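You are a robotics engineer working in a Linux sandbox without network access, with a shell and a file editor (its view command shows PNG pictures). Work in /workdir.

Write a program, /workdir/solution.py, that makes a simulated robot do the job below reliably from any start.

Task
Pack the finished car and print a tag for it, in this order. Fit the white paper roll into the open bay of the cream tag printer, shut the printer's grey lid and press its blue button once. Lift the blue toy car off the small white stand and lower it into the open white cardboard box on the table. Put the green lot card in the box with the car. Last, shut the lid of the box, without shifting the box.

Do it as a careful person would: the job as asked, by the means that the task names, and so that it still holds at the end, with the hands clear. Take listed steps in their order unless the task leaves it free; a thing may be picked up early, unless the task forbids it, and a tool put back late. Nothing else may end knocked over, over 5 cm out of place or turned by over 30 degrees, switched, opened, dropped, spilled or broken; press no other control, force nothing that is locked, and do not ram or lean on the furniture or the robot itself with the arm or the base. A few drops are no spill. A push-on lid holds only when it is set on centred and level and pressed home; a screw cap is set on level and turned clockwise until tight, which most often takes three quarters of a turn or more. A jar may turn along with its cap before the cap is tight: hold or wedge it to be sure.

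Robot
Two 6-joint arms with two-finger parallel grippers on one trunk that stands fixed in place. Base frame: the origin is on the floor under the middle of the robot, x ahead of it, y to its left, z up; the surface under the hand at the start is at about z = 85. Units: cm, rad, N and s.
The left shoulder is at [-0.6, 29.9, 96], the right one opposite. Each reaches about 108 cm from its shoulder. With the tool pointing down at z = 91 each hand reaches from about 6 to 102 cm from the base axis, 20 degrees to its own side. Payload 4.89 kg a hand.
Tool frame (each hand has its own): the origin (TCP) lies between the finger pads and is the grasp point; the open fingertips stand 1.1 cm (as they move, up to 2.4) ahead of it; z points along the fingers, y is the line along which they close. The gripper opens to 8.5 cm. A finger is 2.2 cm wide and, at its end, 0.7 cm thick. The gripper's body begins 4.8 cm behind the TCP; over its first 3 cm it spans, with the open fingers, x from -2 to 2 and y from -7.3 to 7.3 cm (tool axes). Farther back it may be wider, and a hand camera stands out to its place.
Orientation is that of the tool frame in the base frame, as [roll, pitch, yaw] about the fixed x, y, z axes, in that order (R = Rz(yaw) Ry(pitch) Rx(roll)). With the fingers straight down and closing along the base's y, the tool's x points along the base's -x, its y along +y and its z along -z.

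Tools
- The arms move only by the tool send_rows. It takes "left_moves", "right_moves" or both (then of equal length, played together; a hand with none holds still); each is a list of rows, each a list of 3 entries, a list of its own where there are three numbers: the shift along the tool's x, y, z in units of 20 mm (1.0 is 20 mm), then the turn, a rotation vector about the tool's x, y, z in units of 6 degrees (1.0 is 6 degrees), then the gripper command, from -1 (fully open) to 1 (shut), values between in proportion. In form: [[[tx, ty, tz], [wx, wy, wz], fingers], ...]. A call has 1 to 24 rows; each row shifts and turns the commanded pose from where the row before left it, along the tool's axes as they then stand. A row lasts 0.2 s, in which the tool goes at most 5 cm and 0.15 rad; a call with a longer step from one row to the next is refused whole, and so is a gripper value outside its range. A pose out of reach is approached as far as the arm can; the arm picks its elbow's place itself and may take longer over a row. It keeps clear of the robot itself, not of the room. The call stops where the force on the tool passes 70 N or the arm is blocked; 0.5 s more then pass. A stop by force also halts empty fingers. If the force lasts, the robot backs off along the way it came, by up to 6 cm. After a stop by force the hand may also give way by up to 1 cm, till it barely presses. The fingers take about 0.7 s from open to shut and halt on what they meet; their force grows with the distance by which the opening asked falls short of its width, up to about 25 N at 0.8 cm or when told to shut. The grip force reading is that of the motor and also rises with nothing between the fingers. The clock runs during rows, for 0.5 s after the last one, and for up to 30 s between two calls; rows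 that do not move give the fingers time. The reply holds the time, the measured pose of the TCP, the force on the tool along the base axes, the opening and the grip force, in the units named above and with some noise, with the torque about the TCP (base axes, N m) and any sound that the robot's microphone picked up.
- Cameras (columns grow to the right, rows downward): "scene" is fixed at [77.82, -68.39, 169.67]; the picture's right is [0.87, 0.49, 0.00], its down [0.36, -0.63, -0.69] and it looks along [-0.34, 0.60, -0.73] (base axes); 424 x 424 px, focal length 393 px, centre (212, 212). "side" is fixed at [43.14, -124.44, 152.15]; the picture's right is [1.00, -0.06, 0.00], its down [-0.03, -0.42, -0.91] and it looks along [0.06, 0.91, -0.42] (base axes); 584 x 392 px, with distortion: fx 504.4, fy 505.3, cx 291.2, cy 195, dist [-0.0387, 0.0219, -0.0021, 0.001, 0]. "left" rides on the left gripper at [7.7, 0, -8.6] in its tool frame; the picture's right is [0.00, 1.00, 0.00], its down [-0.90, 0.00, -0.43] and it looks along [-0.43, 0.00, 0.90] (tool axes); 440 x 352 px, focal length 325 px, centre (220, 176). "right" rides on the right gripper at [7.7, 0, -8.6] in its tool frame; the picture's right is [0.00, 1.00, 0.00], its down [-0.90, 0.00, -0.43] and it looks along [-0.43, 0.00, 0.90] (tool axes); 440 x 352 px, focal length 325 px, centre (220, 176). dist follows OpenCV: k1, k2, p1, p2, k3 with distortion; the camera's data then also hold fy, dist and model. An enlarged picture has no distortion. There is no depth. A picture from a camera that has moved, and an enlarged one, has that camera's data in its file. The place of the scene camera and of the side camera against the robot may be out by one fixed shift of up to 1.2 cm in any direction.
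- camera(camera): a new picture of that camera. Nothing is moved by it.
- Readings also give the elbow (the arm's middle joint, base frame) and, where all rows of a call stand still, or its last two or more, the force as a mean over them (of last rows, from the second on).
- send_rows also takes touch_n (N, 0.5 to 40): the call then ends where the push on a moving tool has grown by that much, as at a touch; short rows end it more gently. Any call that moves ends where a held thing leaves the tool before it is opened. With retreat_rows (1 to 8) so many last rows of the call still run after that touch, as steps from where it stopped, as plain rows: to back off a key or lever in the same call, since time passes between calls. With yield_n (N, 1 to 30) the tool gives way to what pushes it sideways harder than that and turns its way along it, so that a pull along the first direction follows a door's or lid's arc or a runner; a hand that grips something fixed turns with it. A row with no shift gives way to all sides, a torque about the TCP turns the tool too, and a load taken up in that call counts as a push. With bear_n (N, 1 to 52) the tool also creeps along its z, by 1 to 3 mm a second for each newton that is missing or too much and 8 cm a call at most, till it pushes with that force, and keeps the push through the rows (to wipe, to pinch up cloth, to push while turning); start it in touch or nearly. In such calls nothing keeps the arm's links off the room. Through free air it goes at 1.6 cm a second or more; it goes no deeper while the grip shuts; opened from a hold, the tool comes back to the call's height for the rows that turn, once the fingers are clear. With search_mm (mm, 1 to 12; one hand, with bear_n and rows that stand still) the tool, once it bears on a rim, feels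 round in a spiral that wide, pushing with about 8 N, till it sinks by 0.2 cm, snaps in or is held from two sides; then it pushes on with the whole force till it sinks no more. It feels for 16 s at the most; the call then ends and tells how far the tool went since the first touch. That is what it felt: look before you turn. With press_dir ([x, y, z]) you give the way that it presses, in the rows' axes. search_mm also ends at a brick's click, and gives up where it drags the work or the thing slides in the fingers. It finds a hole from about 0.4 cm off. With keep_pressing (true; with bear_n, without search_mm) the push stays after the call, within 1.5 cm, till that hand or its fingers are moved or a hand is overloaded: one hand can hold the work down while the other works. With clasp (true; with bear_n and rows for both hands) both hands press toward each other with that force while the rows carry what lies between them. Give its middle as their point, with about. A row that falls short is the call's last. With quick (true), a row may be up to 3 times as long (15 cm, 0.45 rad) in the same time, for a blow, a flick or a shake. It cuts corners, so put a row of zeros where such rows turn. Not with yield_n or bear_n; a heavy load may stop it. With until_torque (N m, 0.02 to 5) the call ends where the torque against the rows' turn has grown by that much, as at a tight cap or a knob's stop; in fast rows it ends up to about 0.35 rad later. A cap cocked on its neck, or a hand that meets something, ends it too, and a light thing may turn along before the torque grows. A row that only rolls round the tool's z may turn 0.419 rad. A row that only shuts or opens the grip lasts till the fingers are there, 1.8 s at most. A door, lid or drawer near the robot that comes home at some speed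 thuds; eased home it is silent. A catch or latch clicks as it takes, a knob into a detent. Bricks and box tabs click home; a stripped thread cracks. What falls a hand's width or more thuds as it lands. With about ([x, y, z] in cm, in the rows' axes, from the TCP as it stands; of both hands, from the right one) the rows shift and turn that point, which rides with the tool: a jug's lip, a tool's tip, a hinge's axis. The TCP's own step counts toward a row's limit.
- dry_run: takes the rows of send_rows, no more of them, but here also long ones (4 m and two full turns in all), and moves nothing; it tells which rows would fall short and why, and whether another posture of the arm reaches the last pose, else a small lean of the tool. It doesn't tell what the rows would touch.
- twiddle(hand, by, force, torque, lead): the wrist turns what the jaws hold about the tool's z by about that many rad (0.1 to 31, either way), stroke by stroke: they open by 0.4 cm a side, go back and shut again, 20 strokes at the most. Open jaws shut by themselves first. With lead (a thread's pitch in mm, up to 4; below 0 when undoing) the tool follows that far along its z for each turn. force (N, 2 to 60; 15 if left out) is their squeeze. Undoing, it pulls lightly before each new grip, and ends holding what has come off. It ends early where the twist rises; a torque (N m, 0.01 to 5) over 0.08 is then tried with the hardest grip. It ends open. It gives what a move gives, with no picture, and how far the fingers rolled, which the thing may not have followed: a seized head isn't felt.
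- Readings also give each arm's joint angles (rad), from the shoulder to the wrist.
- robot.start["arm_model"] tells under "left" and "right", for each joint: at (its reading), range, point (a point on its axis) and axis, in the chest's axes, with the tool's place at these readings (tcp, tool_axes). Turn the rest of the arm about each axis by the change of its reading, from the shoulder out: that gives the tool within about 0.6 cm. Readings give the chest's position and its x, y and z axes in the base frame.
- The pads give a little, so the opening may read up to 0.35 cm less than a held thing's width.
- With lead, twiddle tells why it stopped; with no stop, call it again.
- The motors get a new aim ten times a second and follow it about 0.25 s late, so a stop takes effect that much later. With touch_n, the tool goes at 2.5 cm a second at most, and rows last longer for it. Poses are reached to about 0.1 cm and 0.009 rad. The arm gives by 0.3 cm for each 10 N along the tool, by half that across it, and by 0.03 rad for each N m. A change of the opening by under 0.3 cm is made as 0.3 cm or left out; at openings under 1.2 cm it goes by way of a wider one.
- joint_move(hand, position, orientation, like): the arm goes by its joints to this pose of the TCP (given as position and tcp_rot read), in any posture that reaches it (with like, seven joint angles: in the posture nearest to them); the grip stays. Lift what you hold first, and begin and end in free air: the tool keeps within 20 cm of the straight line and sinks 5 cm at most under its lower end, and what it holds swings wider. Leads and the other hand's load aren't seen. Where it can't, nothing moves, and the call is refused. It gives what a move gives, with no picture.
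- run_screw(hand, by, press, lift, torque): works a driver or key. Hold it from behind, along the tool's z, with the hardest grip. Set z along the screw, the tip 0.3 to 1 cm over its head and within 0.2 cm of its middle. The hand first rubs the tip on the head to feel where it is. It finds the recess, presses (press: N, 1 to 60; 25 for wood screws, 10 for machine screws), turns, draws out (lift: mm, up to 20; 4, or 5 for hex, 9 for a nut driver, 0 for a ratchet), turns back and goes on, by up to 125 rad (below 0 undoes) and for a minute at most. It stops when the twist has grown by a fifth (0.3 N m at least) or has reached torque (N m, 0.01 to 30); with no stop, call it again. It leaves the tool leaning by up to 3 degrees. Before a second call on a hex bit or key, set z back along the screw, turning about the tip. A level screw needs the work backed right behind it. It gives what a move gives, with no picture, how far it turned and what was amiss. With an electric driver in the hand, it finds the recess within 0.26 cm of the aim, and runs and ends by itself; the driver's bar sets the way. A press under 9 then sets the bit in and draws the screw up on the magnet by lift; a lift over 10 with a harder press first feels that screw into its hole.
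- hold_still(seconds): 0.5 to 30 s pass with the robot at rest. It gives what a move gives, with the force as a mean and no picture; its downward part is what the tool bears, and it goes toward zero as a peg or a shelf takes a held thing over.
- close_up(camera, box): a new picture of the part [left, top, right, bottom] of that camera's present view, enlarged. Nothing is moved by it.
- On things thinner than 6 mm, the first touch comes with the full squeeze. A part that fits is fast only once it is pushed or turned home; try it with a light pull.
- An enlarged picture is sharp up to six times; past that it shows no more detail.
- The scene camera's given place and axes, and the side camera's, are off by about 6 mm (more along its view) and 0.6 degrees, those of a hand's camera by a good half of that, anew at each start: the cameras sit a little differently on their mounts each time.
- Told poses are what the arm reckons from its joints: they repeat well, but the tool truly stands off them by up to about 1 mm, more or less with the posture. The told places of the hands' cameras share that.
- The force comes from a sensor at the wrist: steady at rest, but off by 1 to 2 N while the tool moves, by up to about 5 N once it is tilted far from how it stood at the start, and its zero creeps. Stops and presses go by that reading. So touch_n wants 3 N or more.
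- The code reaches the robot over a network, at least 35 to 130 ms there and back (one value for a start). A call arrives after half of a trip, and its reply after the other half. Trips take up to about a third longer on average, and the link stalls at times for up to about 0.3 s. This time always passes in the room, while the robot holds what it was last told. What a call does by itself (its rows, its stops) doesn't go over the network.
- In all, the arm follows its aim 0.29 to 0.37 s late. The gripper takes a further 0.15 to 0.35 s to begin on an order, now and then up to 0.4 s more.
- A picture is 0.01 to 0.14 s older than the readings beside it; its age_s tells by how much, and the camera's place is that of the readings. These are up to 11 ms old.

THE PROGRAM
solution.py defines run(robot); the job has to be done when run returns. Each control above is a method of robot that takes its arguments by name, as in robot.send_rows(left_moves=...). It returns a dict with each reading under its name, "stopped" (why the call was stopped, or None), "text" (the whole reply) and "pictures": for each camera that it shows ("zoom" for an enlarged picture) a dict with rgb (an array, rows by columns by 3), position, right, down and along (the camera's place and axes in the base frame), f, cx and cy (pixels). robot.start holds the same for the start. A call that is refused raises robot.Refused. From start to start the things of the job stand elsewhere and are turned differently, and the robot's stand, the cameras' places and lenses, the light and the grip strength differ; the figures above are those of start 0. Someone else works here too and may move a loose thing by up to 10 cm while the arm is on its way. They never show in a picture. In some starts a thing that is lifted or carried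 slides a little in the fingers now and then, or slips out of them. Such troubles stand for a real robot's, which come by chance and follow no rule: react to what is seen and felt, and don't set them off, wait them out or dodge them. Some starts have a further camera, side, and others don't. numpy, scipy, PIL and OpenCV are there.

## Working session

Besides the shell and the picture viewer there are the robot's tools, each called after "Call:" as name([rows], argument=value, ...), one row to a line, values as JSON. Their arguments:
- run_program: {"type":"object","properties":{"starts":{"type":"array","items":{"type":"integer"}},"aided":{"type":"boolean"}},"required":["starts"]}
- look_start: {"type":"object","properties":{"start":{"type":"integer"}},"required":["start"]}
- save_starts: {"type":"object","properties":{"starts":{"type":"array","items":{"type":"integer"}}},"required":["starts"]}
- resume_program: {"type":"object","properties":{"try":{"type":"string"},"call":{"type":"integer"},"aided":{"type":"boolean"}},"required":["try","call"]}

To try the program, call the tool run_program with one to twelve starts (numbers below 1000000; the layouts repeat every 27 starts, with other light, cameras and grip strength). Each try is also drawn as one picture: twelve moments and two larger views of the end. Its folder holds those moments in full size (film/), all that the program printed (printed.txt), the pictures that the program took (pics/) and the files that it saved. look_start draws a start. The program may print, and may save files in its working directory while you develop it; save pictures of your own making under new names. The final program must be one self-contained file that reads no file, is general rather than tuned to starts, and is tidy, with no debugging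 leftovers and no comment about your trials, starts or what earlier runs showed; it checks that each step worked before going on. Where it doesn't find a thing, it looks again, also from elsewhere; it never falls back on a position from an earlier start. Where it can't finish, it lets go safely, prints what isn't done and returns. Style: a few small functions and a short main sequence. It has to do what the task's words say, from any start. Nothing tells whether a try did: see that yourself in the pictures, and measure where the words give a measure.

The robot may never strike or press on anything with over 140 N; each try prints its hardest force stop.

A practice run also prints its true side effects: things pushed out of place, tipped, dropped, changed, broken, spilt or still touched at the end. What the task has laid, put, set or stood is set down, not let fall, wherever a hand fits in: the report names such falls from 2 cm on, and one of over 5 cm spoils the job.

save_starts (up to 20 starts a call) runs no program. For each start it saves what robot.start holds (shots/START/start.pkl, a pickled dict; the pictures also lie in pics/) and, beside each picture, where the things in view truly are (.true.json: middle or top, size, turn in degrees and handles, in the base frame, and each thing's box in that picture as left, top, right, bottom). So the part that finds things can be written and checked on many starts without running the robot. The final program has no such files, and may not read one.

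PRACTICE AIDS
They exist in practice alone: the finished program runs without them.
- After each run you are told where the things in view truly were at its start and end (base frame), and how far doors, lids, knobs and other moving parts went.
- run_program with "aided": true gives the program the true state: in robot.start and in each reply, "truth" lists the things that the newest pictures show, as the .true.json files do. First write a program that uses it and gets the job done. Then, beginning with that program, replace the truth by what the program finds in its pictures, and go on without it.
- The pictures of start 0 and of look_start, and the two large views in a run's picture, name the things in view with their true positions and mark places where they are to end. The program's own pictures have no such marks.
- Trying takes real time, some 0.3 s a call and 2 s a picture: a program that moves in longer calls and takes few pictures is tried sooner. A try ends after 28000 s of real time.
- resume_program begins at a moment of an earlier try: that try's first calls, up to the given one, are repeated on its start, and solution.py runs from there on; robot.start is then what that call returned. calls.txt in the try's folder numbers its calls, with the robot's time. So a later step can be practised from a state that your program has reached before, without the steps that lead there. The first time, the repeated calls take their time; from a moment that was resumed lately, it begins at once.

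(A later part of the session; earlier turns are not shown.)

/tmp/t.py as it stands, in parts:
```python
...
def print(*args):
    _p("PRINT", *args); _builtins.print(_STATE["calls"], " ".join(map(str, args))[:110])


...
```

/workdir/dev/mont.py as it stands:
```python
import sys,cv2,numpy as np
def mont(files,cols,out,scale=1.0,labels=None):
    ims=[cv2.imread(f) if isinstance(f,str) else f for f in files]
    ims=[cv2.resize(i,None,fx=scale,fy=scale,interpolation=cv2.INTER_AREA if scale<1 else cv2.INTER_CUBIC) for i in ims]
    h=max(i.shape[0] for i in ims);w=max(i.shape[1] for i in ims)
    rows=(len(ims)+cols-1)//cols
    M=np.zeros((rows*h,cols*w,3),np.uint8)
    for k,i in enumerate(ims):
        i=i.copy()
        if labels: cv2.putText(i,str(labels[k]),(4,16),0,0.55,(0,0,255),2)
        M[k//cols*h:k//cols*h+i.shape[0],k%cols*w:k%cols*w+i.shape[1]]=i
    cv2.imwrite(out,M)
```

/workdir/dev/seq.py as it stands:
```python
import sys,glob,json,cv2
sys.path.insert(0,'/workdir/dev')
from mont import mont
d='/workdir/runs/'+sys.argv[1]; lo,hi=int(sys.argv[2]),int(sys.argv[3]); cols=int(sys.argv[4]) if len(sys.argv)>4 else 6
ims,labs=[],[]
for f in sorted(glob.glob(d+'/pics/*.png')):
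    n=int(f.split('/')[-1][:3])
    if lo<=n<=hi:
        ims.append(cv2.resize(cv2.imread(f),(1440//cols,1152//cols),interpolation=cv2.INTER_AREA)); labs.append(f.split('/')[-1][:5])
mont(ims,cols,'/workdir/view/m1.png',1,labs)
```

View /workdir/view/m1.png

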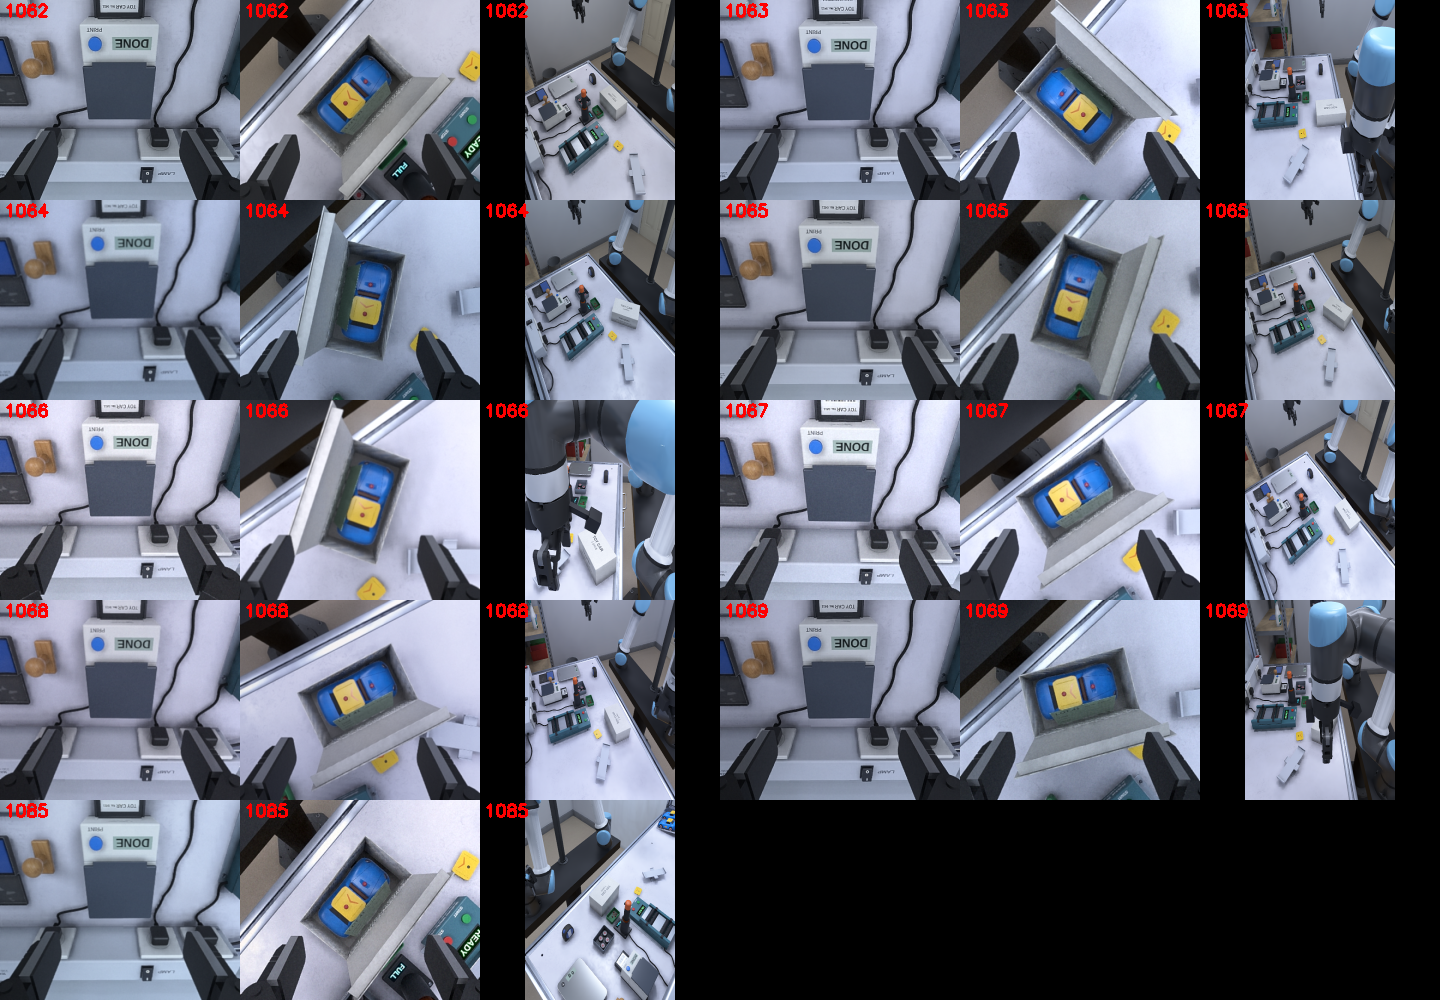

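Call:
run_program(starts=[1070,1071,1072,1073,1074,1075,1076,1077,1078])

```text
start 1070: the program ran to its end; ended at 380 s after 184 calls; force stops 0; side effects: none; picture: runs/075_start1070/film.png
truly, at the start (base frame, cm): tag roll middle [48.0, -8.7, 88.0], turned 62.0 degrees; printer lid middle [94.1, -25.5, 98.4], turned to 80.0 degrees (shut 0.0, open 105.0); print button middle [82.5, -28.9, 93.5], slid to -0.0 (shut 0.0, open 0.3); toy car middle [63.7, 34.2, 91.5], turned -35.0 degrees; toy box middle [43.7, 9.8, 89.3], turned -6.0 degrees; lot card middle [43.9, -37.0, 91.7], turned -90.0 degrees; box lid middle [44.3, 16.4, 99.8], turned to 100.0 degrees (shut 0.0, open 150.0); direction switch middle [66.5, -11.5, 103.9], slid to -0.5 (shut -0.5, open 0.5); cordless screwdriver middle [68.5, -11.5, 97.5], turned -90.0 degrees; tape measure middle [44.0, -37.0, 88.3], turned -90.0 degrees; start button middle [66.9, 6.5, 88.7], slid to -0.0 (shut 0.0, open 0.3); spare wheel middle [60.7, -25.3, 86.0], turned -47.0 degrees; spare wheel middle [60.8, -21.5, 86.0], turned -82.0 degrees; car roof middle [61.0, 16.4, 85.3], turned -80.0 degrees; parts tray middle [62.5, -24.5, 86.8], turned -88.0 degrees; bonnet screw middle [61.8, 31.5, 92.3], turned -35.0 degrees
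truly, at the end (base frame, cm): tag roll middle [89.2, -25.5, 89.2], turned 180.0 degrees; printer lid middle [90.1, -25.5, 93.9], turned to -0.0 degrees (shut 0.0, open 105.0); print button middle [82.5, -28.9, 93.5], slid to -0.0 (shut 0.0, open 0.3); toy car middle [43.6, 8.9, 88.9], turned -96.0 degrees; toy box middle [43.7, 9.5, 89.3], turned -6.0 degrees; lot card middle [44.0, 13.2, 88.9], turned -6.0 degrees; box lid middle [43.6, 8.9, 93.6], turned to -0.0 degrees (shut 0.0, open 150.0); tape measure middle [44.0, -37.0, 88.3], turned -90.0 degrees; bench scale tare button middle [59.9, -54.0, 86.9], slid to -0.0 (shut 0.0, open 0.2); bench scale middle [68.5, -48.5, 85.9], turned -90.0 degrees
truly, parts that move: printer lid turns from 0 (shut) to 105 (open) degrees: 80 at the start, -0 to 80 on the way, -0 at the end; print button slides from 0 (shut) to 3 (open) mm: -0 at the start, -0 to 2.4 on the way, -0 at the end; box lid turns from 0 (shut) to 150 (open) degrees: 100 at the start, -0 to 100.8 on the way, -0 at the end; direction switch slides from -5 (shut) to 5 (open) mm: -5 at the start, -5 to -5 on the way, -5 at the end; start button slides from 0 (shut) to 3 (open) mm: -0 at the start, -0 to -0 on the way, -0 at the end; rear right wheel turns from 0 (shut) to 360 (open) degrees: 0 at the start, 0 to 0.3 on the way, 0.3 at the end; front right wheel turns from 0 (shut) to 360 (open) degrees: 0 at the start, 0 to 0.3 on the way, 0.3 at the end; bench scale tare button slides from 0 (shut) to 2 (open) mm: -0 at the start, -0 to -0 on the way, -0 at the end
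All done.

start 1071: the program ran to its end; ended at 390 s after 194 calls; force stops 0; side effects: none; picture: runs/075_start1071/film.png
truly, at the start (base frame, cm): tag roll middle [38.7, -23.2, 88.0], turned -171.0 degrees; printer roll bay top [89.4, -25.5, 86.4], turned -90.0 degrees; printer lid middle [94.1, -25.5, 98.4], turned to 80.0 degrees (shut 0.0, open 105.0); print button middle [82.5, -28.9, 93.5], slid to -0.0 (shut 0.0, open 0.3); toy car middle [63.7, 34.2, 91.5], turned -35.0 degrees; toy box middle [43.5, 4.1, 89.3], turned 106.0 degrees; lot card middle [43.9, -37.0, 91.7], turned -90.0 degrees; box lid middle [37.2, 2.3, 99.8], turned to 100.0 degrees (shut 0.0, open 150.0); direction switch middle [66.5, -11.5, 103.9], slid to -0.5 (shut -0.5, open 0.5); bonnet screw middle [61.8, 31.5, 92.3], turned -35.0 degrees; cordless screwdriver middle [68.5, -11.5, 97.5], turned -90.0 degrees; tape measure middle [44.0, -37.0, 88.3], turned -90.0 degrees; front right wheel middle [57.9, 32.3, 89.7], turned to 0.0 degrees (shut 0.0, open 360.0); car roof middle [61.0, 16.4, 85.3], turned -80.0 degrees; start button middle [66.9, 6.5, 88.7], slid to -0.0 (shut 0.0, open 0.3); front left wheel middle [63.9, 28.1, 89.7], turned to 0.0 degrees (shut 0.0, open 360.0)
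truly, at the end (base frame, cm): tag roll middle [89.2, -25.5, 89.3], turned 180.0 degrees; printer lid middle [90.1, -25.5, 93.9], turned to -0.0 degrees (shut 0.0, open 105.0); print button middle [82.5, -28.9, 93.5], slid to -0.0 (shut 0.0, open 0.3); toy car middle [44.2, 4.4, 88.9], turned -163.0 degrees; toy box middle [43.8, 4.2, 89.3], turned 106.0 degrees; lot card middle [40.1, 3.2, 88.9], turned 107.0 degrees; box lid middle [44.3, 4.3, 93.6], turned to -0.0 degrees (shut 0.0, open 150.0); tape measure middle [44.0, -37.0, 88.3], turned -90.0 degrees; bench scale tare button middle [59.9, -54.0, 86.9], slid to -0.0 (shut 0.0, open 0.2); bench scale middle [68.5, -48.5, 85.9], turned -90.0 degrees
truly, parts that move: printer lid turns from 0 (shut) to 105 (open) degrees: 80 at the start, -0 to 80 on the way, -0 at the end; print button slides from 0 (shut) to 3 (open) mm: -0 at the start, -0 to 2.5 on the way, -0 at the end; box lid turns from 0 (shut) to 150 (open) degrees: 100 at the start, -0 to 100.3 on the way, -0 at the end; direction switch slides from -5 (shut) to 5 (open) mm: -5 at the start, -5 to -5 on the way, -5 at the end; front right wheel turns from 0 (shut) to 360 (open) degrees: 0 at the start, 0 to 1.4 on the way, 1.4 at the end; start button slides from 0 (shut) to 3 (open) mm: -0 at the start, -0 to -0 on the way, -0 at the end; front left wheel turns from 0 (shut) to 360 (open) degrees: 0 at the start, 0 to 0.7 on the way, 0.6 at the end; rear left wheel turns from 0 (shut) to 360 (open) degrees: 0 at the start, 0 to 0.5 on the way, 0.5 at the end
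All done.

start 1072: the program ran to its end; ended at 377 s after 185 calls; force stops 0; side effects: none; picture: runs/075_start1072/film.png
truly, at the start (base frame, cm): tag roll middle [33.5, -13.9, 88.0], turned 159.0 degrees; printer lid middle [89.1, -25.5, 98.4], turned to 80.0 degrees (shut 0.0, open 105.0); print button middle [77.5, -28.9, 93.5], slid to -0.0 (shut 0.0, open 0.3); toy car middle [58.7, 34.2, 91.5], turned -35.0 degrees; toy box middle [39.7, 9.0, 89.3], turned 46.0 degrees; lot card middle [38.9, -37.0, 91.7], turned -90.0 degrees; box lid middle [34.9, 13.6, 99.8], turned to 100.0 degrees (shut 0.0, open 150.0); cordless screwdriver middle [63.5, -11.5, 97.5], turned -90.0 degrees; spare wheel middle [55.7, -25.3, 86.0], turned -47.0 degrees; spare wheel middle [55.8, -21.5, 86.0], turned -82.0 degrees; parts tray middle [57.5, -24.5, 86.8], turned -88.0 degrees; spare wheel middle [59.3, -23.1, 86.0], turned -58.0 degrees; spare wheel middle [59.1, -27.2, 86.0], turned -71.0 degrees; tape measure middle [39.0, -37.0, 88.3], turned -90.0 degrees; bonnet screw middle [56.8, 31.5, 92.3], turned -35.0 degrees; spare screw middle [53.0, -10.6, 85.8], turned -130.0 degrees
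truly, at the end (base frame, cm): tag roll middle [84.1, -25.4, 89.2], turned 178.0 degrees; printer lid middle [85.1, -25.5, 93.9], turned to -0.0 degrees (shut 0.0, open 105.0); print button middle [77.5, -28.9, 93.5], slid to -0.0 (shut 0.0, open 0.3); toy car middle [40.2, 8.1, 88.9], turned 136.0 degrees; toy box middle [39.9, 8.8, 89.3], turned 46.0 degrees; lot card middle [37.1, 11.1, 88.8], turned 46.0 degrees; box lid middle [40.3, 8.4, 93.6], turned to -0.0 degrees (shut 0.0, open 150.0); tape measure middle [39.0, -37.0, 88.3], turned -90.0 degrees; bench scale tare button middle [54.9, -54.0, 86.9], slid to -0.0 (shut 0.0, open 0.2); bench scale middle [63.5, -48.5, 85.9], turned -90.0 degrees
truly, parts that move: printer lid turns from 0 (shut) to 105 (open) degrees: 80 at the start, -0 to 80 on the way, -0 at the end; print button slides from 0 (shut) to 3 (open) mm: -0 at the start, -0 to 2.5 on the way, -0 at the end; box lid turns from 0 (shut) to 150 (open) degrees: 100 at the start, -0 to 100.8 on the way, -0 at the end; rear right wheel turns from 0 (shut) to 360 (open) degrees: 0 at the start, -3.7 to 0.4 on the way, -3.6 at the end; front right wheel turns from 0 (shut) to 360 (open) degrees: 0 at the start, -3.1 to 2 on the way, -3 at the end; rear left wheel turns from 0 (shut) to 360 (open) degrees: 0 at the start, -2.3 to 0 on the way, -2.3 at the end; front left wheel turns from 0 (shut) to 360 (open) degrees: 0 at the start, -2.2 to 0 on the way, -2.2 at the end; direction switch slides from -5 (shut) to 5 (open) mm: -5 at the start, -5 to -5 on the way, -5 at the end
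All done.

start 1073: the program ran to its end; ended at 839 s after 439 calls; force stops 0; side effects: box was pushed out of place; box was dropped, not set down; picture: runs/075_start1073/film.png
truly, at the start (base frame, cm): tag roll middle [47.7, -19.6, 88.0], turned 33.0 degrees; printer roll bay top [84.4, -20.5, 86.4], turned -90.0 degrees; printer lid middle [89.1, -20.5, 98.4], turned to 80.0 degrees (shut 0.0, open 105.0); print button middle [77.5, -23.9, 93.5], slid to -0.0 (shut 0.0, open 0.3); toy car middle [58.7, 39.2, 91.5], turned -35.0 degrees; toy box middle [41.3, 14.9, 89.3], turned 87.0 degrees; lot card middle [39.0, -32.0, 91.7], turned -90.0 degrees; box lid middle [35.0, 15.3, 99.8], turned to 97.7 degrees (shut 0.0, open 150.0); direction switch middle [61.6, -6.5, 103.9], slid to -0.5 (shut -0.5, open 0.5); bonnet screw middle [56.8, 36.5, 92.3], turned -35.0 degrees; cordless screwdriver middle [63.5, -6.5, 97.5], turned -90.0 degrees; start button middle [61.9, 11.5, 88.7], slid to -0.0 (shut 0.0, open 0.3); front left wheel middle [58.9, 33.1, 89.7], turned to 0.0 degrees (shut 0.0, open 360.0); car roof middle [59.7, 40.6, 94.1], turned -35.0 degrees; tape measure middle [39.0, -32.0, 88.3], turned -90.0 degrees; roof screw middle [60.1, 41.2, 94.2], turned -35.0 degrees
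truly, at the end (base frame, cm): tag roll middle [84.5, -20.6, 89.2], turned -180.0 degrees; printer lid middle [85.1, -20.5, 93.9], turned to -0.0 degrees (shut 0.0, open 105.0); print button middle [77.5, -23.9, 93.5], slid to -0.0 (shut 0.0, open 0.3); toy car middle [35.3, 8.9, 88.9], turned 171.0 degrees; toy box middle [34.3, 9.0, 89.3], turned 81.0 degrees; lot card middle [31.0, 10.0, 88.7], turned 81.0 degrees; box lid middle [23.5, 10.7, 96.9], turned to 150.0 degrees (shut 0.0, open 150.0); bench scale tare button middle [54.9, -49.0, 86.9], slid to -0.0 (shut 0.0, open 0.2); tape measure middle [39.0, -32.0, 88.3], turned -90.0 degrees; bench scale middle [63.5, -43.5, 85.9], turned -90.0 degrees
truly, parts that move: printer lid turns from 0 (shut) to 105 (open) degrees: 80 at the start, -0 to 80 on the way, -0 at the end; print button slides from 0 (shut) to 3 (open) mm: -0 at the start, -0 to 2.4 on the way, -0 at the end; box lid turns from 0 (shut) to 150 (open) degrees: 97.7 at the start, 97.7 to 150 on the way, 150 at the end; direction switch slides from -5 (shut) to 5 (open) mm: -5 at the start, -5 to -5 on the way, -5 at the end; start button slides from 0 (shut) to 3 (open) mm: -0 at the start, -0 to -0 on the way, -0 at the end; front left wheel turns from 0 (shut) to 360 (open) degrees: 0 at the start, -1.8 to 0.1 on the way, -1.8 at the end; rear right wheel turns from 0 (shut) to 360 (open) degrees: 0 at the start, -1.5 to 0.1 on the way, -1.5 at the end; front right wheel turns from 0 (shut) to 360 (open) degrees: 0 at the start, -3.2 to 0.2 on the way, -3.2 at the end
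Trouble: the box is no longer in sight
Trouble: the box has moved
Trouble: the box has moved
Trouble: the card is nowhere in sight
Trouble: the box has moved
Trouble: the box has moved
Trouble: the box has moved
Trouble: the box has moved
Not done: put the card in the box; shut the box

start 1074: the program ran to its end; ended at 395 s after 195 calls; force stops 0; side effects: none; picture: runs/075_start1074/film.png
truly, at the start (base frame, cm): tag roll middle [44.6, -15.9, 88.0], turned -38.0 degrees; printer lid middle [89.1, -30.5, 98.4], turned to 80.0 degrees (shut 0.0, open 105.0); print button middle [77.5, -33.9, 93.5], slid to -0.0 (shut 0.0, open 0.3); toy car middle [58.7, 29.2, 91.5], turned -35.0 degrees; toy box middle [39.5, 12.5, 89.3], turned 115.0 degrees; lot card middle [38.9, -42.0, 91.7], turned -90.0 degrees; box lid middle [33.5, 9.7, 99.8], turned to 100.0 degrees (shut 0.0, open 150.0); direction switch middle [61.5, -16.5, 103.9], slid to -0.5 (shut -0.5, open 0.5); bonnet screw middle [56.8, 26.5, 92.3], turned -35.0 degrees; car roof middle [59.7, 30.6, 94.1], turned -35.0 degrees; front right wheel middle [52.9, 27.3, 89.7], turned to 0.0 degrees (shut 0.0, open 360.0); roof screw middle [60.1, 31.2, 94.2], turned -35.0 degrees; car roof middle [56.0, 11.4, 85.3], turned -80.0 degrees; start button middle [61.9, 1.5, 88.7], slid to -0.0 (shut 0.0, open 0.3); cordless screwdriver middle [63.5, -16.5, 97.5], turned -90.0 degrees; stop button middle [61.9, -4.5, 88.7], slid to -0.0 (shut 0.0, open 0.3)
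truly, at the end (base frame, cm): tag roll middle [84.5, -30.4, 89.2], turned -1.0 degrees; printer lid middle [85.1, -30.5, 93.9], turned to -0.0 degrees (shut 0.0, open 105.0); print button middle [77.5, -33.9, 93.5], slid to -0.0 (shut 0.0, open 0.3); toy car middle [40.4, 12.8, 88.9], turned -154.0 degrees; toy box middle [39.8, 12.6, 89.3], turned 115.0 degrees; lot card middle [36.4, 11.1, 88.9], turned 116.0 degrees; box lid middle [40.3, 12.8, 93.6], turned to -0.0 degrees (shut 0.0, open 150.0); tape measure middle [39.0, -42.0, 88.3], turned -90.0 degrees; bench scale tare button middle [54.9, -59.0, 86.9], slid to -0.0 (shut 0.0, open 0.2); bench scale middle [63.5, -53.5, 85.9], turned -90.0 degrees; spare wheel middle [55.7, -30.3, 86.0], turned -47.0 degrees; direction switch middle [61.5, -16.5, 103.9], slid to -0.5 (shut -0.5, open 0.5); spare wheel middle [59.1, -32.2, 86.0], turned -71.0 degrees
truly, parts that move: printer lid turns from 0 (shut) to 105 (open) degrees: 80 at the start, -0 to 80 on the way, -0 at the end; print button slides from 0 (shut) to 3 (open) mm: -0 at the start, -0 to 2.4 on the way, -0 at the end; box lid turns from 0 (shut) to 150 (open) degrees: 100 at the start, -0 to 101.3 on the way, -0 at the end; direction switch slides from -5 (shut) to 5 (open) mm: -5 at the start, -5 to -5 on the way, -5 at the end; front right wheel turns from 0 (shut) to 360 (open) degrees: 0 at the start, 0 to 11 on the way, 11 at the end; start button slides from 0 (shut) to 3 (open) mm: -0 at the start, -0 to -0 on the way, -0 at the end; stop button slides from 0 (shut) to 3 (open) mm: -0 at the start, -0 to -0 on the way, -0 at the end; rear right wheel turns from 0 (shut) to 360 (open) degrees: 0 at the start, -0.7 to 1.6 on the way, 1.6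 at the end
All done.

start 1075: the program ran to its end; ended at 377 s after 189 calls; force stops 0; side effects: none; picture: runs/075_start1075/film.png
truly, at the start (base frame, cm): tag roll middle [35.9, -18.5, 88.0], turned 50.0 degrees; printer lid middle [89.1, -30.5, 98.4], turned to 80.0 degrees (shut 0.0, open 105.0); print button middle [77.5, -33.9, 93.5], slid to -0.0 (shut 0.0, open 0.3); toy car middle [58.7, 29.2, 91.5], turned -35.0 degrees; toy box middle [38.1, 2.2, 89.3], turned 10.0 degrees; lot card middle [39.0, -42.0, 91.7], turned -90.0 degrees; box lid middle [36.9, 8.7, 99.8], turned to 100.0 degrees (shut 0.0, open 150.0); bonnet screw middle [56.8, 26.5, 92.3], turned -35.0 degrees; front right wheel middle [52.9, 27.3, 89.7], turned to 0.0 degrees (shut 0.0, open 360.0); car roof middle [59.7, 30.6, 94.1], turned -35.0 degrees; front left wheel middle [58.9, 23.1, 89.7], turned to 0.0 degrees (shut 0.0, open 360.0); roof screw middle [60.1, 31.2, 94.2], turned -35.0 degrees; car roof middle [56.0, 11.5, 85.3], turned -80.0 degrees; start button middle [61.9, 1.5, 88.7], slid to -0.0 (shut 0.0, open 0.3); cordless screwdriver middle [63.5, -16.5, 97.5], turned -90.0 degrees; tape measure middle [39.0, -42.0, 88.3], turned -90.0 degrees
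truly, at the end (base frame, cm): tag roll middle [84.2, -30.5, 89.3], turned 0.0 degrees; printer lid middle [85.1, -30.5, 93.9], turned to -0.0 degrees (shut 0.0, open 105.0); print button middle [77.5, -33.9, 93.5], slid to -0.0 (shut 0.0, open 0.3); toy car middle [38.4, 1.5, 88.9], turned -81.0 degrees; toy box middle [38.1, 2.0, 89.3], turned 10.0 degrees; lot card middle [37.5, 5.6, 89.0], turned 9.0 degrees; box lid middle [38.2, 1.5, 93.6], turned to -0.0 degrees (shut 0.0, open 150.0); tape measure middle [39.0, -42.0, 88.3], turned -90.0 degrees; bench scale tare button middle [54.9, -59.0, 86.9], slid to -0.0 (shut 0.0, open 0.2); bench scale middle [63.5, -53.5, 85.9], turned -90.0 degrees; spare wheel middle [55.7, -30.3, 86.0], turned -47.0 degrees; car roof middle [43.2, 86.1, 93.3], turned -90.0 degrees; spare wheel middle [59.1, -32.2, 86.0], turned -71.0 degrees; rear left wheel middle [47.2, 82.4, 89.4], turned to 0.1 degrees (shut 0.0, open 360.0)
truly, parts that move: printer lid turns from 0 (shut) to 105 (open) degrees: 80 at the start, -0 to 80 on the way, -0 at the end; print button slides from 0 (shut) to 3 (open) mm: -0 at the start, -0 to 2.3 on the way, -0 at the end; box lid turns from 0 (shut) to 150 (open) degrees: 100 at the start, -0 to 100.4 on the way, -0 at the end; front right wheel turns from 0 (shut) to 360 (open) degrees: 0 at the start, -0.6 to 0 on the way, -0.6 at the end; front left wheel turns from 0 (shut) to 360 (open) degrees: 0 at the start, -0.1 to 10.6 on the way, 10.6 at the end; start button slides from 0 (shut) to 3 (open) mm: -0 at the start, -0 to -0 on the way, -0 at the end; bench scale tare button slides from 0 (shut) to 2 (open) mm: -0 at the start, -0 to -0 on the way, -0 at the end; rear right wheel turns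 from 0 (shut) to 360 (open) degrees: 0 at the start, 0 to 0 on the way, 0 at the end
All done.

start 1076: the program ran to its end; ended at 396 s after 189 calls; force stops 0; side effects: none; picture: runs/075_start1076/film.png
truly, at the start (base frame, cm): tag roll middle [37.8, -28.0, 88.0], turned -61.0 degrees; printer roll bay top [84.4, -25.5, 86.4], turned -90.0 degrees; printer lid middle [89.1, -25.5, 98.4], turned to 80.0 degrees (shut 0.0, open 105.0); print button middle [77.5, -28.9, 93.5], slid to -0.0 (shut 0.0, open 0.3); toy car middle [58.7, 34.2, 91.5], turned -35.0 degrees; toy box middle [41.7, 10.5, 89.3], turned -95.0 degrees; lot card middle [39.0, -37.0, 91.7], turned -90.0 degrees; box lid middle [48.3, 9.9, 99.8], turned to 100.0 degrees (shut 0.0, open 150.0); direction switch middle [61.6, -11.5, 103.9], slid to -0.5 (shut -0.5, open 0.5); tape measure middle [39.0, -37.0, 88.3], turned -90.0 degrees; cordless screwdriver middle [63.5, -11.5, 97.5], turned -90.0 degrees; start button middle [61.9, 6.5, 88.7], slid to -0.0 (shut 0.0, open 0.3); stop button middle [61.9, 0.5, 88.7], slid to -0.0 (shut 0.0, open 0.3); car roof middle [56.0, 16.5, 85.3], turned -80.0 degrees; bonnet screw middle [56.8, 31.5, 92.3], turned -35.0 degrees; spare wheel middle [55.7, -25.3, 86.0], turned -47.0 degrees
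truly, at the end (base frame, cm): tag roll middle [84.0, -25.4, 89.3], turned -180.0 degrees; printer lid middle [85.1, -25.5, 93.9], turned to -0.0 degrees (shut 0.0, open 105.0); print button middle [77.5, -28.9, 93.5], slid to -0.0 (shut 0.0, open 0.3); toy car middle [40.9, 10.4, 88.9], turned 174.0 degrees; toy box middle [41.4, 10.5, 89.3], turned -96.0 degrees; lot card middle [45.1, 10.2, 88.9], turned 84.0 degrees; box lid middle [40.9, 10.6, 93.6], turned to -0.0 degrees (shut 0.0, open 150.0); tape measure middle [39.0, -37.0, 88.3], turned -90.0 degrees; bench scale tare button middle [54.9, -54.0, 86.9], slid to -0.0 (shut 0.0, open 0.2); bench scale middle [63.5, -48.5, 85.9], turned -90.0 degrees
truly, parts that move: printer lid turns from 0 (shut) to 105 (open) degrees: 80 at the start, -0 to 80 on the way, -0 at the end; print button slides from 0 (shut) to 3 (open) mm: -0 at the start, -0 to 2.4 on the way, -0 at the end; box lid turns from 0 (shut) to 150 (open) degrees: 100 at the start, -0 to 100.7 on the way, -0 at the end; direction switch slides from -5 (shut) to 5 (open) mm: -5 at the start, -5 to -5 on the way, -5 at the end; start button slides from 0 (shut) to 3 (open) mm: -0 at the start, -0 to -0 on the way, -0 at the end; stop button slides from 0 (shut) to 3 (open) mm: -0 at the start, -0 to -0 on the way, -0 at the end; rear right wheel turns from 0 (shut) to 360 (open) degrees: 0 at the start, -0.2 to 0 on the way, -0.1 at the end; front right wheel turns from 0 (shut) to 360 (open) degrees: 0 at the start, -0.2 to 0.1 on the way, 0.1 at the end
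All done.

start 1077: the program ran to its end; ended at 377 s after 186 calls; force stops 0; side effects: none; picture: runs/075_start1077/film.png
truly, at the start (base frame, cm): tag roll middle [39.4, -13.5, 88.0], turned 17.0 degrees; printer roll bay top [84.4, -30.5, 86.4], turned -90.0 degrees; printer lid middle [89.1, -30.5, 98.4], turned to 80.0 degrees (shut 0.0, open 105.0); print button middle [77.5, -33.9, 93.5], slid to -0.0 (shut 0.0, open 0.3); toy car middle [58.7, 29.2, 91.5], turned -35.0 degrees; toy box middle [35.5, 2.8, 89.3], turned 71.0 degrees; lot card middle [38.9, -42.0, 91.7], turned -90.0 degrees; box lid middle [29.3, 5.0, 99.8], turned to 100.0 degrees (shut 0.0, open 150.0); bonnet screw middle [56.8, 26.5, 92.3], turned -35.0 degrees; front right wheel middle [52.9, 27.3, 89.7], turned to 0.0 degrees (shut 0.0, open 360.0); car roof middle [59.7, 30.6, 94.1], turned -35.0 degrees; front left wheel middle [58.9, 23.1, 89.7], turned to 0.0 degrees (shut 0.0, open 360.0); direction switch middle [61.5, -16.5, 103.9], slid to -0.5 (shut -0.5, open 0.5); roof screw middle [60.1, 31.2, 94.2], turned -35.0 degrees; car roof middle [56.0, 11.4, 85.3], turned -80.0 degrees; start button middle [61.9, 1.5, 88.7], slid to -0.0 (shut 0.0, open 0.3)
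truly, at the end (base frame, cm): tag roll middle [84.5, -30.6, 89.3], turned -1.0 degrees; printer lid middle [85.1, -30.5, 93.9], turned to -0.0 degrees (shut 0.0, open 105.0); print button middle [77.5, -33.9, 93.5], slid to -0.0 (shut 0.0, open 0.3); toy car middle [36.2, 2.5, 88.9], turned 161.0 degrees; toy box middle [35.7, 2.7, 89.3], turned 71.0 degrees; lot card middle [32.1, 3.6, 89.0], turned 71.0 degrees; box lid middle [36.3, 2.5, 93.6], turned to -0.0 degrees (shut 0.0, open 150.0); tape measure middle [39.0, -42.0, 88.3], turned -90.0 degrees; bench scale tare button middle [54.9, -59.0, 86.9], slid to -0.0 (shut 0.0, open 0.2); bench scale middle [63.5, -53.5, 85.9], turned -90.0 degrees; spare wheel middle [55.7, -30.3, 86.0], turned -47.0 degrees; direction switch middle [61.5, -16.5, 103.9], slid to -0.5 (shut -0.5, open 0.5); car roof middle [43.2, 86.1, 93.3], turned -90.0 degrees; spare wheel middle [59.1, -32.2, 86.0], turned -71.0 degrees; rear left wheel middle [47.2, 82.4, 89.4], turned to 0.1 degrees (shut 0.0, open 360.0)
truly, parts that move: printer lid turns from 0 (shut) to 105 (open) degrees: 80 at the start, -0 to 80 on the way, -0 at the end; print button slides from 0 (shut) to 3 (open) mm: -0 at the start, -0 to 2.3 on the way, -0 at the end; box lid turns from 0 (shut) to 150 (open) degrees: 100 at the start, -0 to 100.6 on the way, -0 at the end; front right wheel turns from 0 (shut) to 360 (open) degrees: 0 at the start, 0 to 5.6 on the way, 5.6 at the end; front left wheel turns from 0 (shut) to 360 (open) degrees: 0 at the start, 0 to 0.8 on the way, 0.8 at the end; direction switch slides from -5 (shut) to 5 (open) mm: -5 at the start, -5 to -5 on the way, -5 at the end; start button slides from 0 (shut) to 3 (open) mm: -0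 at the start, -0 to -0 on the way, -0 at the end; rear right wheel turns from 0 (shut) to 360 (open) degrees: 0 at the start, 0 to 2.4 on the way, 2.4 at the end
All done.

start 1078: the program ran to its end; ended at 390 s after 192 calls; force stops 0; side effects: none; picture: runs/075_start1078/film.png
truly, at the start (base frame, cm): tag roll middle [42.5, -9.9, 88.0], turned -11.0 degrees; printer lid middle [89.1, -20.5, 98.4], turned to 80.0 degrees (shut 0.0, open 105.0); print button middle [77.5, -23.9, 93.5], slid to -0.0 (shut 0.0, open 0.3); toy car middle [58.7, 39.2, 91.5], turned -35.0 degrees; toy box middle [42.0, 28.8, 89.3], turned -80.0 degrees; lot card middle [38.9, -32.0, 91.7], turned -90.0 degrees; box lid middle [48.5, 30.0, 99.8], turned to 100.0 degrees (shut 0.0, open 150.0); direction switch middle [61.5, -6.5, 103.9], slid to -0.5 (shut -0.5, open 0.5); cordless screwdriver middle [63.5, -6.5, 97.5], turned -90.0 degrees; spare wheel middle [55.7, -20.3, 86.0], turned -47.0 degrees; parts tray middle [57.5, -19.5, 86.8], turned -88.0 degrees; spare wheel middle [55.8, -16.5, 86.0], turned -82.0 degrees; spare wheel middle [59.1, -22.2, 86.0], turned -71.0 degrees; spare wheel middle [59.3, -18.1, 86.0], turned -58.0 degrees; tape measure middle [39.0, -32.0, 88.3], turned -90.0 degrees; spare screw middle [53.0, -5.6, 85.8], turned -130.0 degrees
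truly, at the end (base frame, cm): tag roll middle [84.1, -20.5, 89.3], turned 0.0 degrees; printer lid middle [85.1, -20.5, 93.9], turned to -0.0 degrees (shut 0.0, open 105.0); print button middle [77.5, -23.9, 93.5], slid to -0.0 (shut 0.0, open 0.3); toy car middle [41.1, 28.8, 88.9], turned 11.0 degrees; toy box middle [41.7, 28.8, 89.3], turned -79.0 degrees; lot card middle [45.3, 29.6, 88.9], turned 101.0 degrees; box lid middle [41.2, 28.7, 93.6], turned to -0.0 degrees (shut 0.0, open 150.0); roof screw middle [40.7, 31.2, 91.6], turned 11.0 degrees; car roof middle [40.8, 30.6, 91.5], turned 11.0 degrees; bench scale tare button middle [54.9, -49.0, 86.9], slid to -0.0 (shut 0.0, open 0.2); tape measure middle [39.0, -32.0, 88.3], turned -90.0 degrees; rear right wheel middle [36.5, 33.1, 87.1], turned to -1.1 degrees (shut 0.0, open 360.0); bench scale middle [63.5, -43.5, 85.9], turned -90.0 degrees
truly, parts that move: printer lid turns from 0 (shut) to 105 (open) degrees: 80 at the start, -0 to 80 on the way, -0 at the end; print button slides from 0 (shut) to 3 (open) mm: -0 at the start, -0 to 2.3 on the way, -0 at the end; box lid turns from 0 (shut) to 150 (open) degrees: 100 at the start, -0 to 100.8 on the way, -0 at the end; direction switch slides from -5 (shut) to 5 (open) mm: -5 at the start, -5 to -5 on the way, -5 at the end; rear right wheel turns from 0 (shut) to 360 (open) degrees: 0 at the start, -3.1 to 0 on the way, -1.1 at the end; front right wheel turns from 0 (shut) to 360 (open) degrees: 0 at the start, 0 to 2.1 on the way, 2.1 at the end; bench scale tare button slides from 0 (shut) to 2 (open) mm: -0 at the start, -0 to -0 on the way, -0 at the end; lamp switch turns from -12 (shut) to 12 (open) degrees: -12 at the start, -12 to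 -12 on the way, -12 at the end
All done.
```

```bash
cd /workdir; python3 dev/seq.py 075_start1073 0 330 8; ls runs/075_start1073/pics/*.png | wc -l; awk '{printf "%s:%s:%s ", $1,$2,substr($4,1,4)}' runs/075_start1073/calls.txt | cut -c1-4200
```

```text
100
1:0.1:came 2:0.4:came 3:0.8:dry_ 4:3.1:send 5:3.2:came 6:3.4:dry_ 7:6.3:send 8:6.4:came 9:6.6:dry_ 10:9.5:send 11:9.6:came 12:9.8:dry_ 13:13.1:send 14:13.2:came 15:15.8:send 16:15.9:dry_ 17:18.4:send 18:18.6:came 19:18.7:dry_ 20:21.6:send 21:21.8:came 22:21.9:dry_ 23:24.8:send 24:25.0:came 25:28.7:send 26:41.8:send 27:41.9:came 28:46.7:send 29:46.8:dry_ 30:47.2:dry_ 31:52.7:send 32:54.3:send 33:54.4:came 34:56.6:send 35:56.7:came 36:57.3:dry_ 37:60.5:send 38:60.6:came 39:62.6:send 40:62.7:came 41:66.7:send 42:68.8:send 43:70.9:send 44:74.2:send 45:75.6:dry_ 46:81.1:send 47:82.9:send 48:86.2:send 49:86.3:came 50:86.5:came 51:88.5:send 52:92.0:send 53:94.2:send 54:95.7:send 55:97.3:send 56:102.8:send 57:104.7:send 58:105.8:send 59:110.0:send 60:112.4:send 61:116.2:send 62:117.3:send 63:118.6:send 64:120.8:send 65:122.1:send 66:123.6:send 67:123.7:came 68:125.9:send 69:128.1:send 70:132.8:send 71:137.7:send 72:139.8:send 73:141.2:send 74:143.1:send 75:145.9:send 76:146.0:came 77:148.1:send 78:150.7:send 79:153.2:send 80:154.6:send 81:156.5:send 82:158.8:send 83:158.9:came 84:163.9:send 85:164.0:dry_ 86:169.6:send 87:171.9:send 88:172.0:came 89:172.4:dry_ 90:177.9:send 91:183.3:send 92:183.4:came 93:183.8:dry_ 94:187.1:send 95:187.2:came 96:189.5:send 97:189.7:came 98:193.4:send 99:195.8:send 100:197.2:send 101:200.8:send 102:200.9:dry_ 103:206.4:send 104:209.3:send 105:209.5:dry_ 106:215.0:send 107:217.1:send 108:217.2:came 109:217.4:came 110:217.5:came 111:217.8:dry_ 112:218.9:send 113:219.0:came 114:222.2:send 115:222.3:came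 116:228.1:send 117:229.6:send 118:231.5:send 119:232.8:send 120:237.6:send 121:239.1:send 122:244.6:send 123:246.6:send 124:246.7:dry_ 125:250.8:send 126:250.9:came 127:252.8:send 128:252.9:dry_ 129:258.5:send 130:259.8:send 131:259.9:came 132:260.1:dry_ 133:265.6:send 134:271.0:send 135:271.1:came 136:276.9:send 137:279.2:send 138:279.3:dry_ 139:283.3:send 140:283.4:came 141:283.5:dry_ 142:288.1:send 143:288.2:came 144:290.0:send 145:296.4:send 146:299.6:send 147:299.7:came 148:305.1:send 149:306.6:send 150:309.2:send 151:309.3:dry_ 152:309.4:dry_ 153:315.0:send 154:320.6:send 155:323.5:send 156:323.6:dry_ 157:329.1:send 158:332.3:send 159:332.4:came 160:332.6:came 161:332.7:came 162:332.9:dry_ 163:334.1:send 164:334.2:came 165:336.5:send 166:336.6:came 167:342.2:send 168:344.5:send 169:346.5:send 170:350.4:send 171:352.3:send 172:357.9:send 173:359.0:send 174:359.1:dry_ 175:364.6:send 176:366.6:send 177:366.7:came 178:371.1:send 179:372.0:send 180:373.6:send 181:374.5:send 182:376.0:send 183:377.0:send 184:378.5:send 185:378.6:dry_ 186:383.3:send 187:383.4:came 188:383.6:dry_ 189:386.8:send 190:386.9:came 191:387.0:dry_ 192:389.5:send 193:389.6:came 194:389.8:dry_ 195:392.9:send 196:393.0:came 197:395.6:send 198:395.7:dry_ 199:400.5:send 200:400.6:came 201:400.7:dry_ 202:403.9:send 203:404.0:came 204:404.1:dry_ 205:406.7:send 206:406.8:came 207:410.2:send 208:412.7:dry_ 209:417.5:send 210:417.6:came 211:419.4:send 212:419.5:dry_ 213:425.0:send 214:426.3:send 215:426.4:came 216:426.8:dry_ 217:432.3:send 218:437.7:send 219:437.8:came 220:443.6:send 221:446.9:send 222:447.9:send 223:449.4:send 224:450.4:send 225:451.9:send 226:452.8:send 227:454.4:send 228:454.5:dry_ 229:459.4:send 230:459.5:came 231:461.3:send 232:461.4:dry_ 233:466.9:send 234:468.3:send 235:468.4:came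 236:468.7:dry_ 237:474.2:send 238:479.6:send 239:479.7:came 240:485.5:send 241:489.0:send 242:489.9:send 243:491.5:send 244:492.4:send 245:493.9:send 246:494.9:send 247:496.4:send 248:496.5:dry_ 249:501.7:send 250:501.8:came 251:503.6:send 252:503.7:dry_ 253:509.2:send 254:510.6:send 255:510.7:came 256:511.0:dry_ 257:516.5:send 258:521.9:send 259:522.0:came 260:527.8:send 261:531.3:send 262:531.4:dry_ 263:535.5:send 264:535.6:came 265:535.8:dry_ 266:538.5:send 267:538.6:came 268:538.8:dry_ 269:541.5:send 270:541.6:came 271:541.8:dry_ 272:546.1:send 273:546.2:came 274:548.8:send 275:548.9:dry_ 276:553.1:send 277:553.2:came 278:553.3:dry_ 279:556.1:send 280:556.2:came 281:556.3:dry_ 282:559.1:send 283:559.2:came 284:563.4:send 285:564.2:dry_ 286:569.8:send 287:569.9:came 288:570.1:dry_ 289:574.2:send 290:574.3:came 291:574.5:dry_ 292:577.8:
```

View /workdir/view/m1.png

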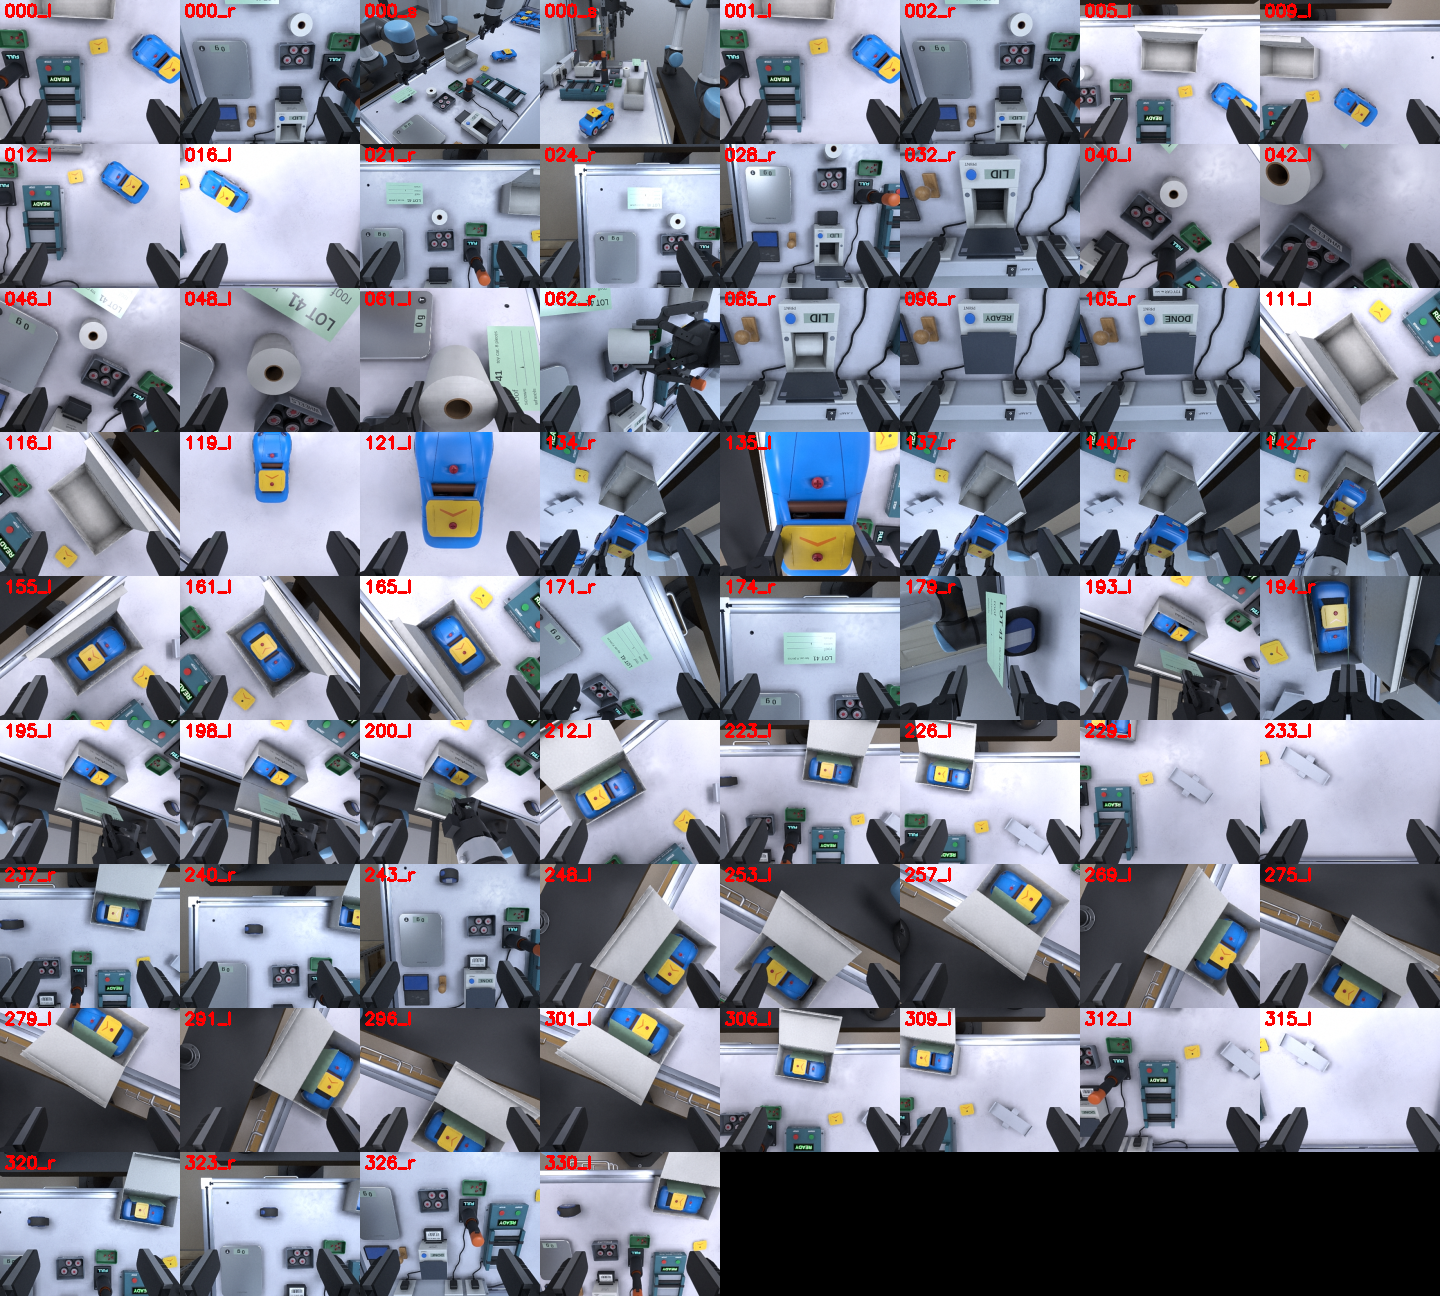

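View /workdir/runs/075_start1073/film.png

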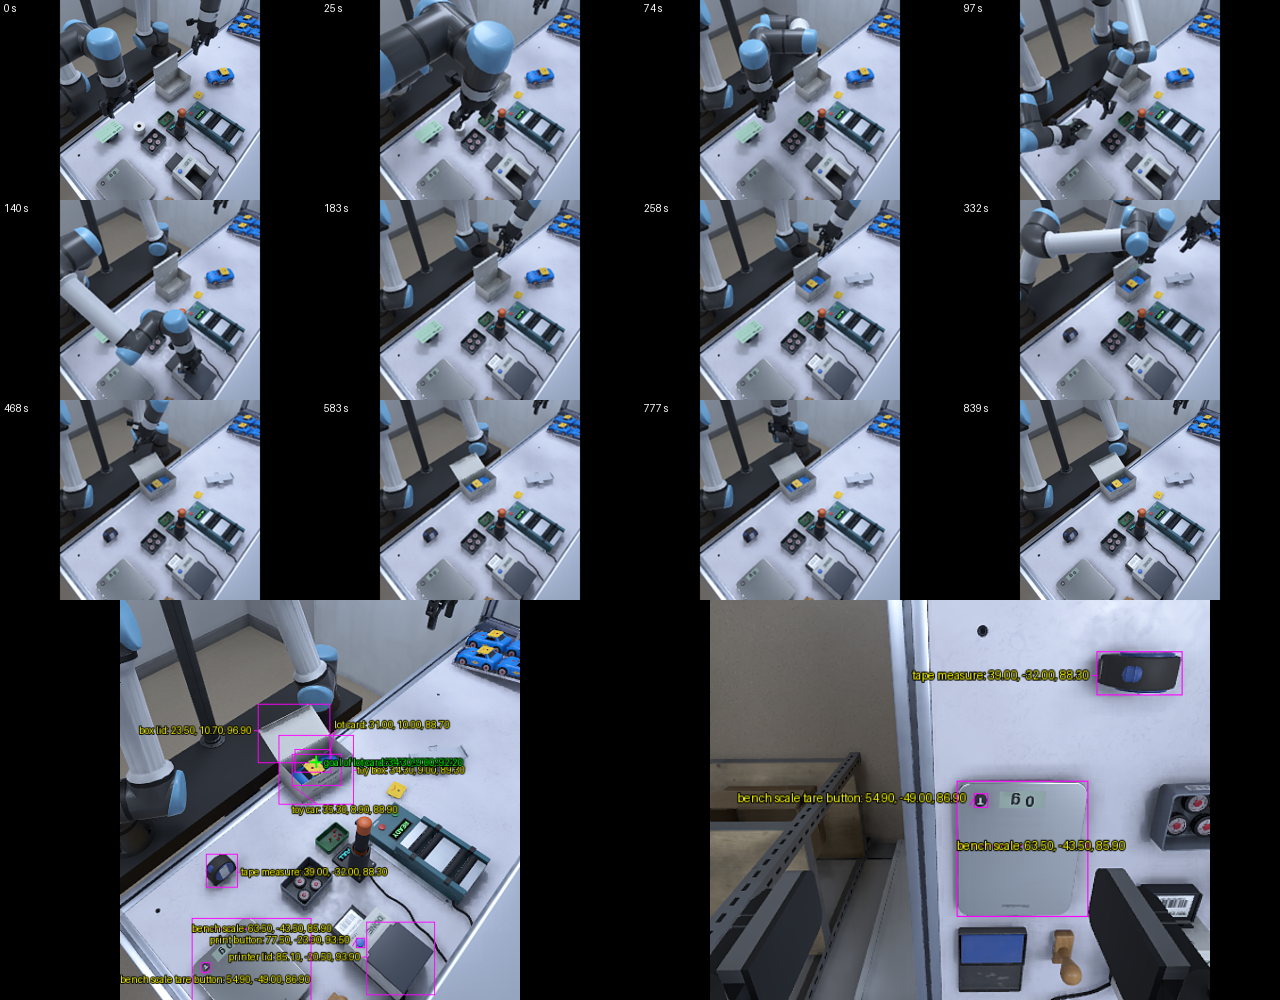

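```bash
cd /workdir && cat > solution.py <<'EOF'
def run(robot):
    s = robot.start
    print(s["text"][:900])
    print([(t["name"], t.get("centre"), t.get("tilt"), t.get("now")) for t in (s.get("truth") or []) if t["name"] in ("toy box", "box lid", "lot card", "toy car")])
    robot.camera(camera="left"); robot.camera(camera="right"); robot.camera(camera="side"); robot.camera(camera="scene")
EOF
```

```text
(no output)
```

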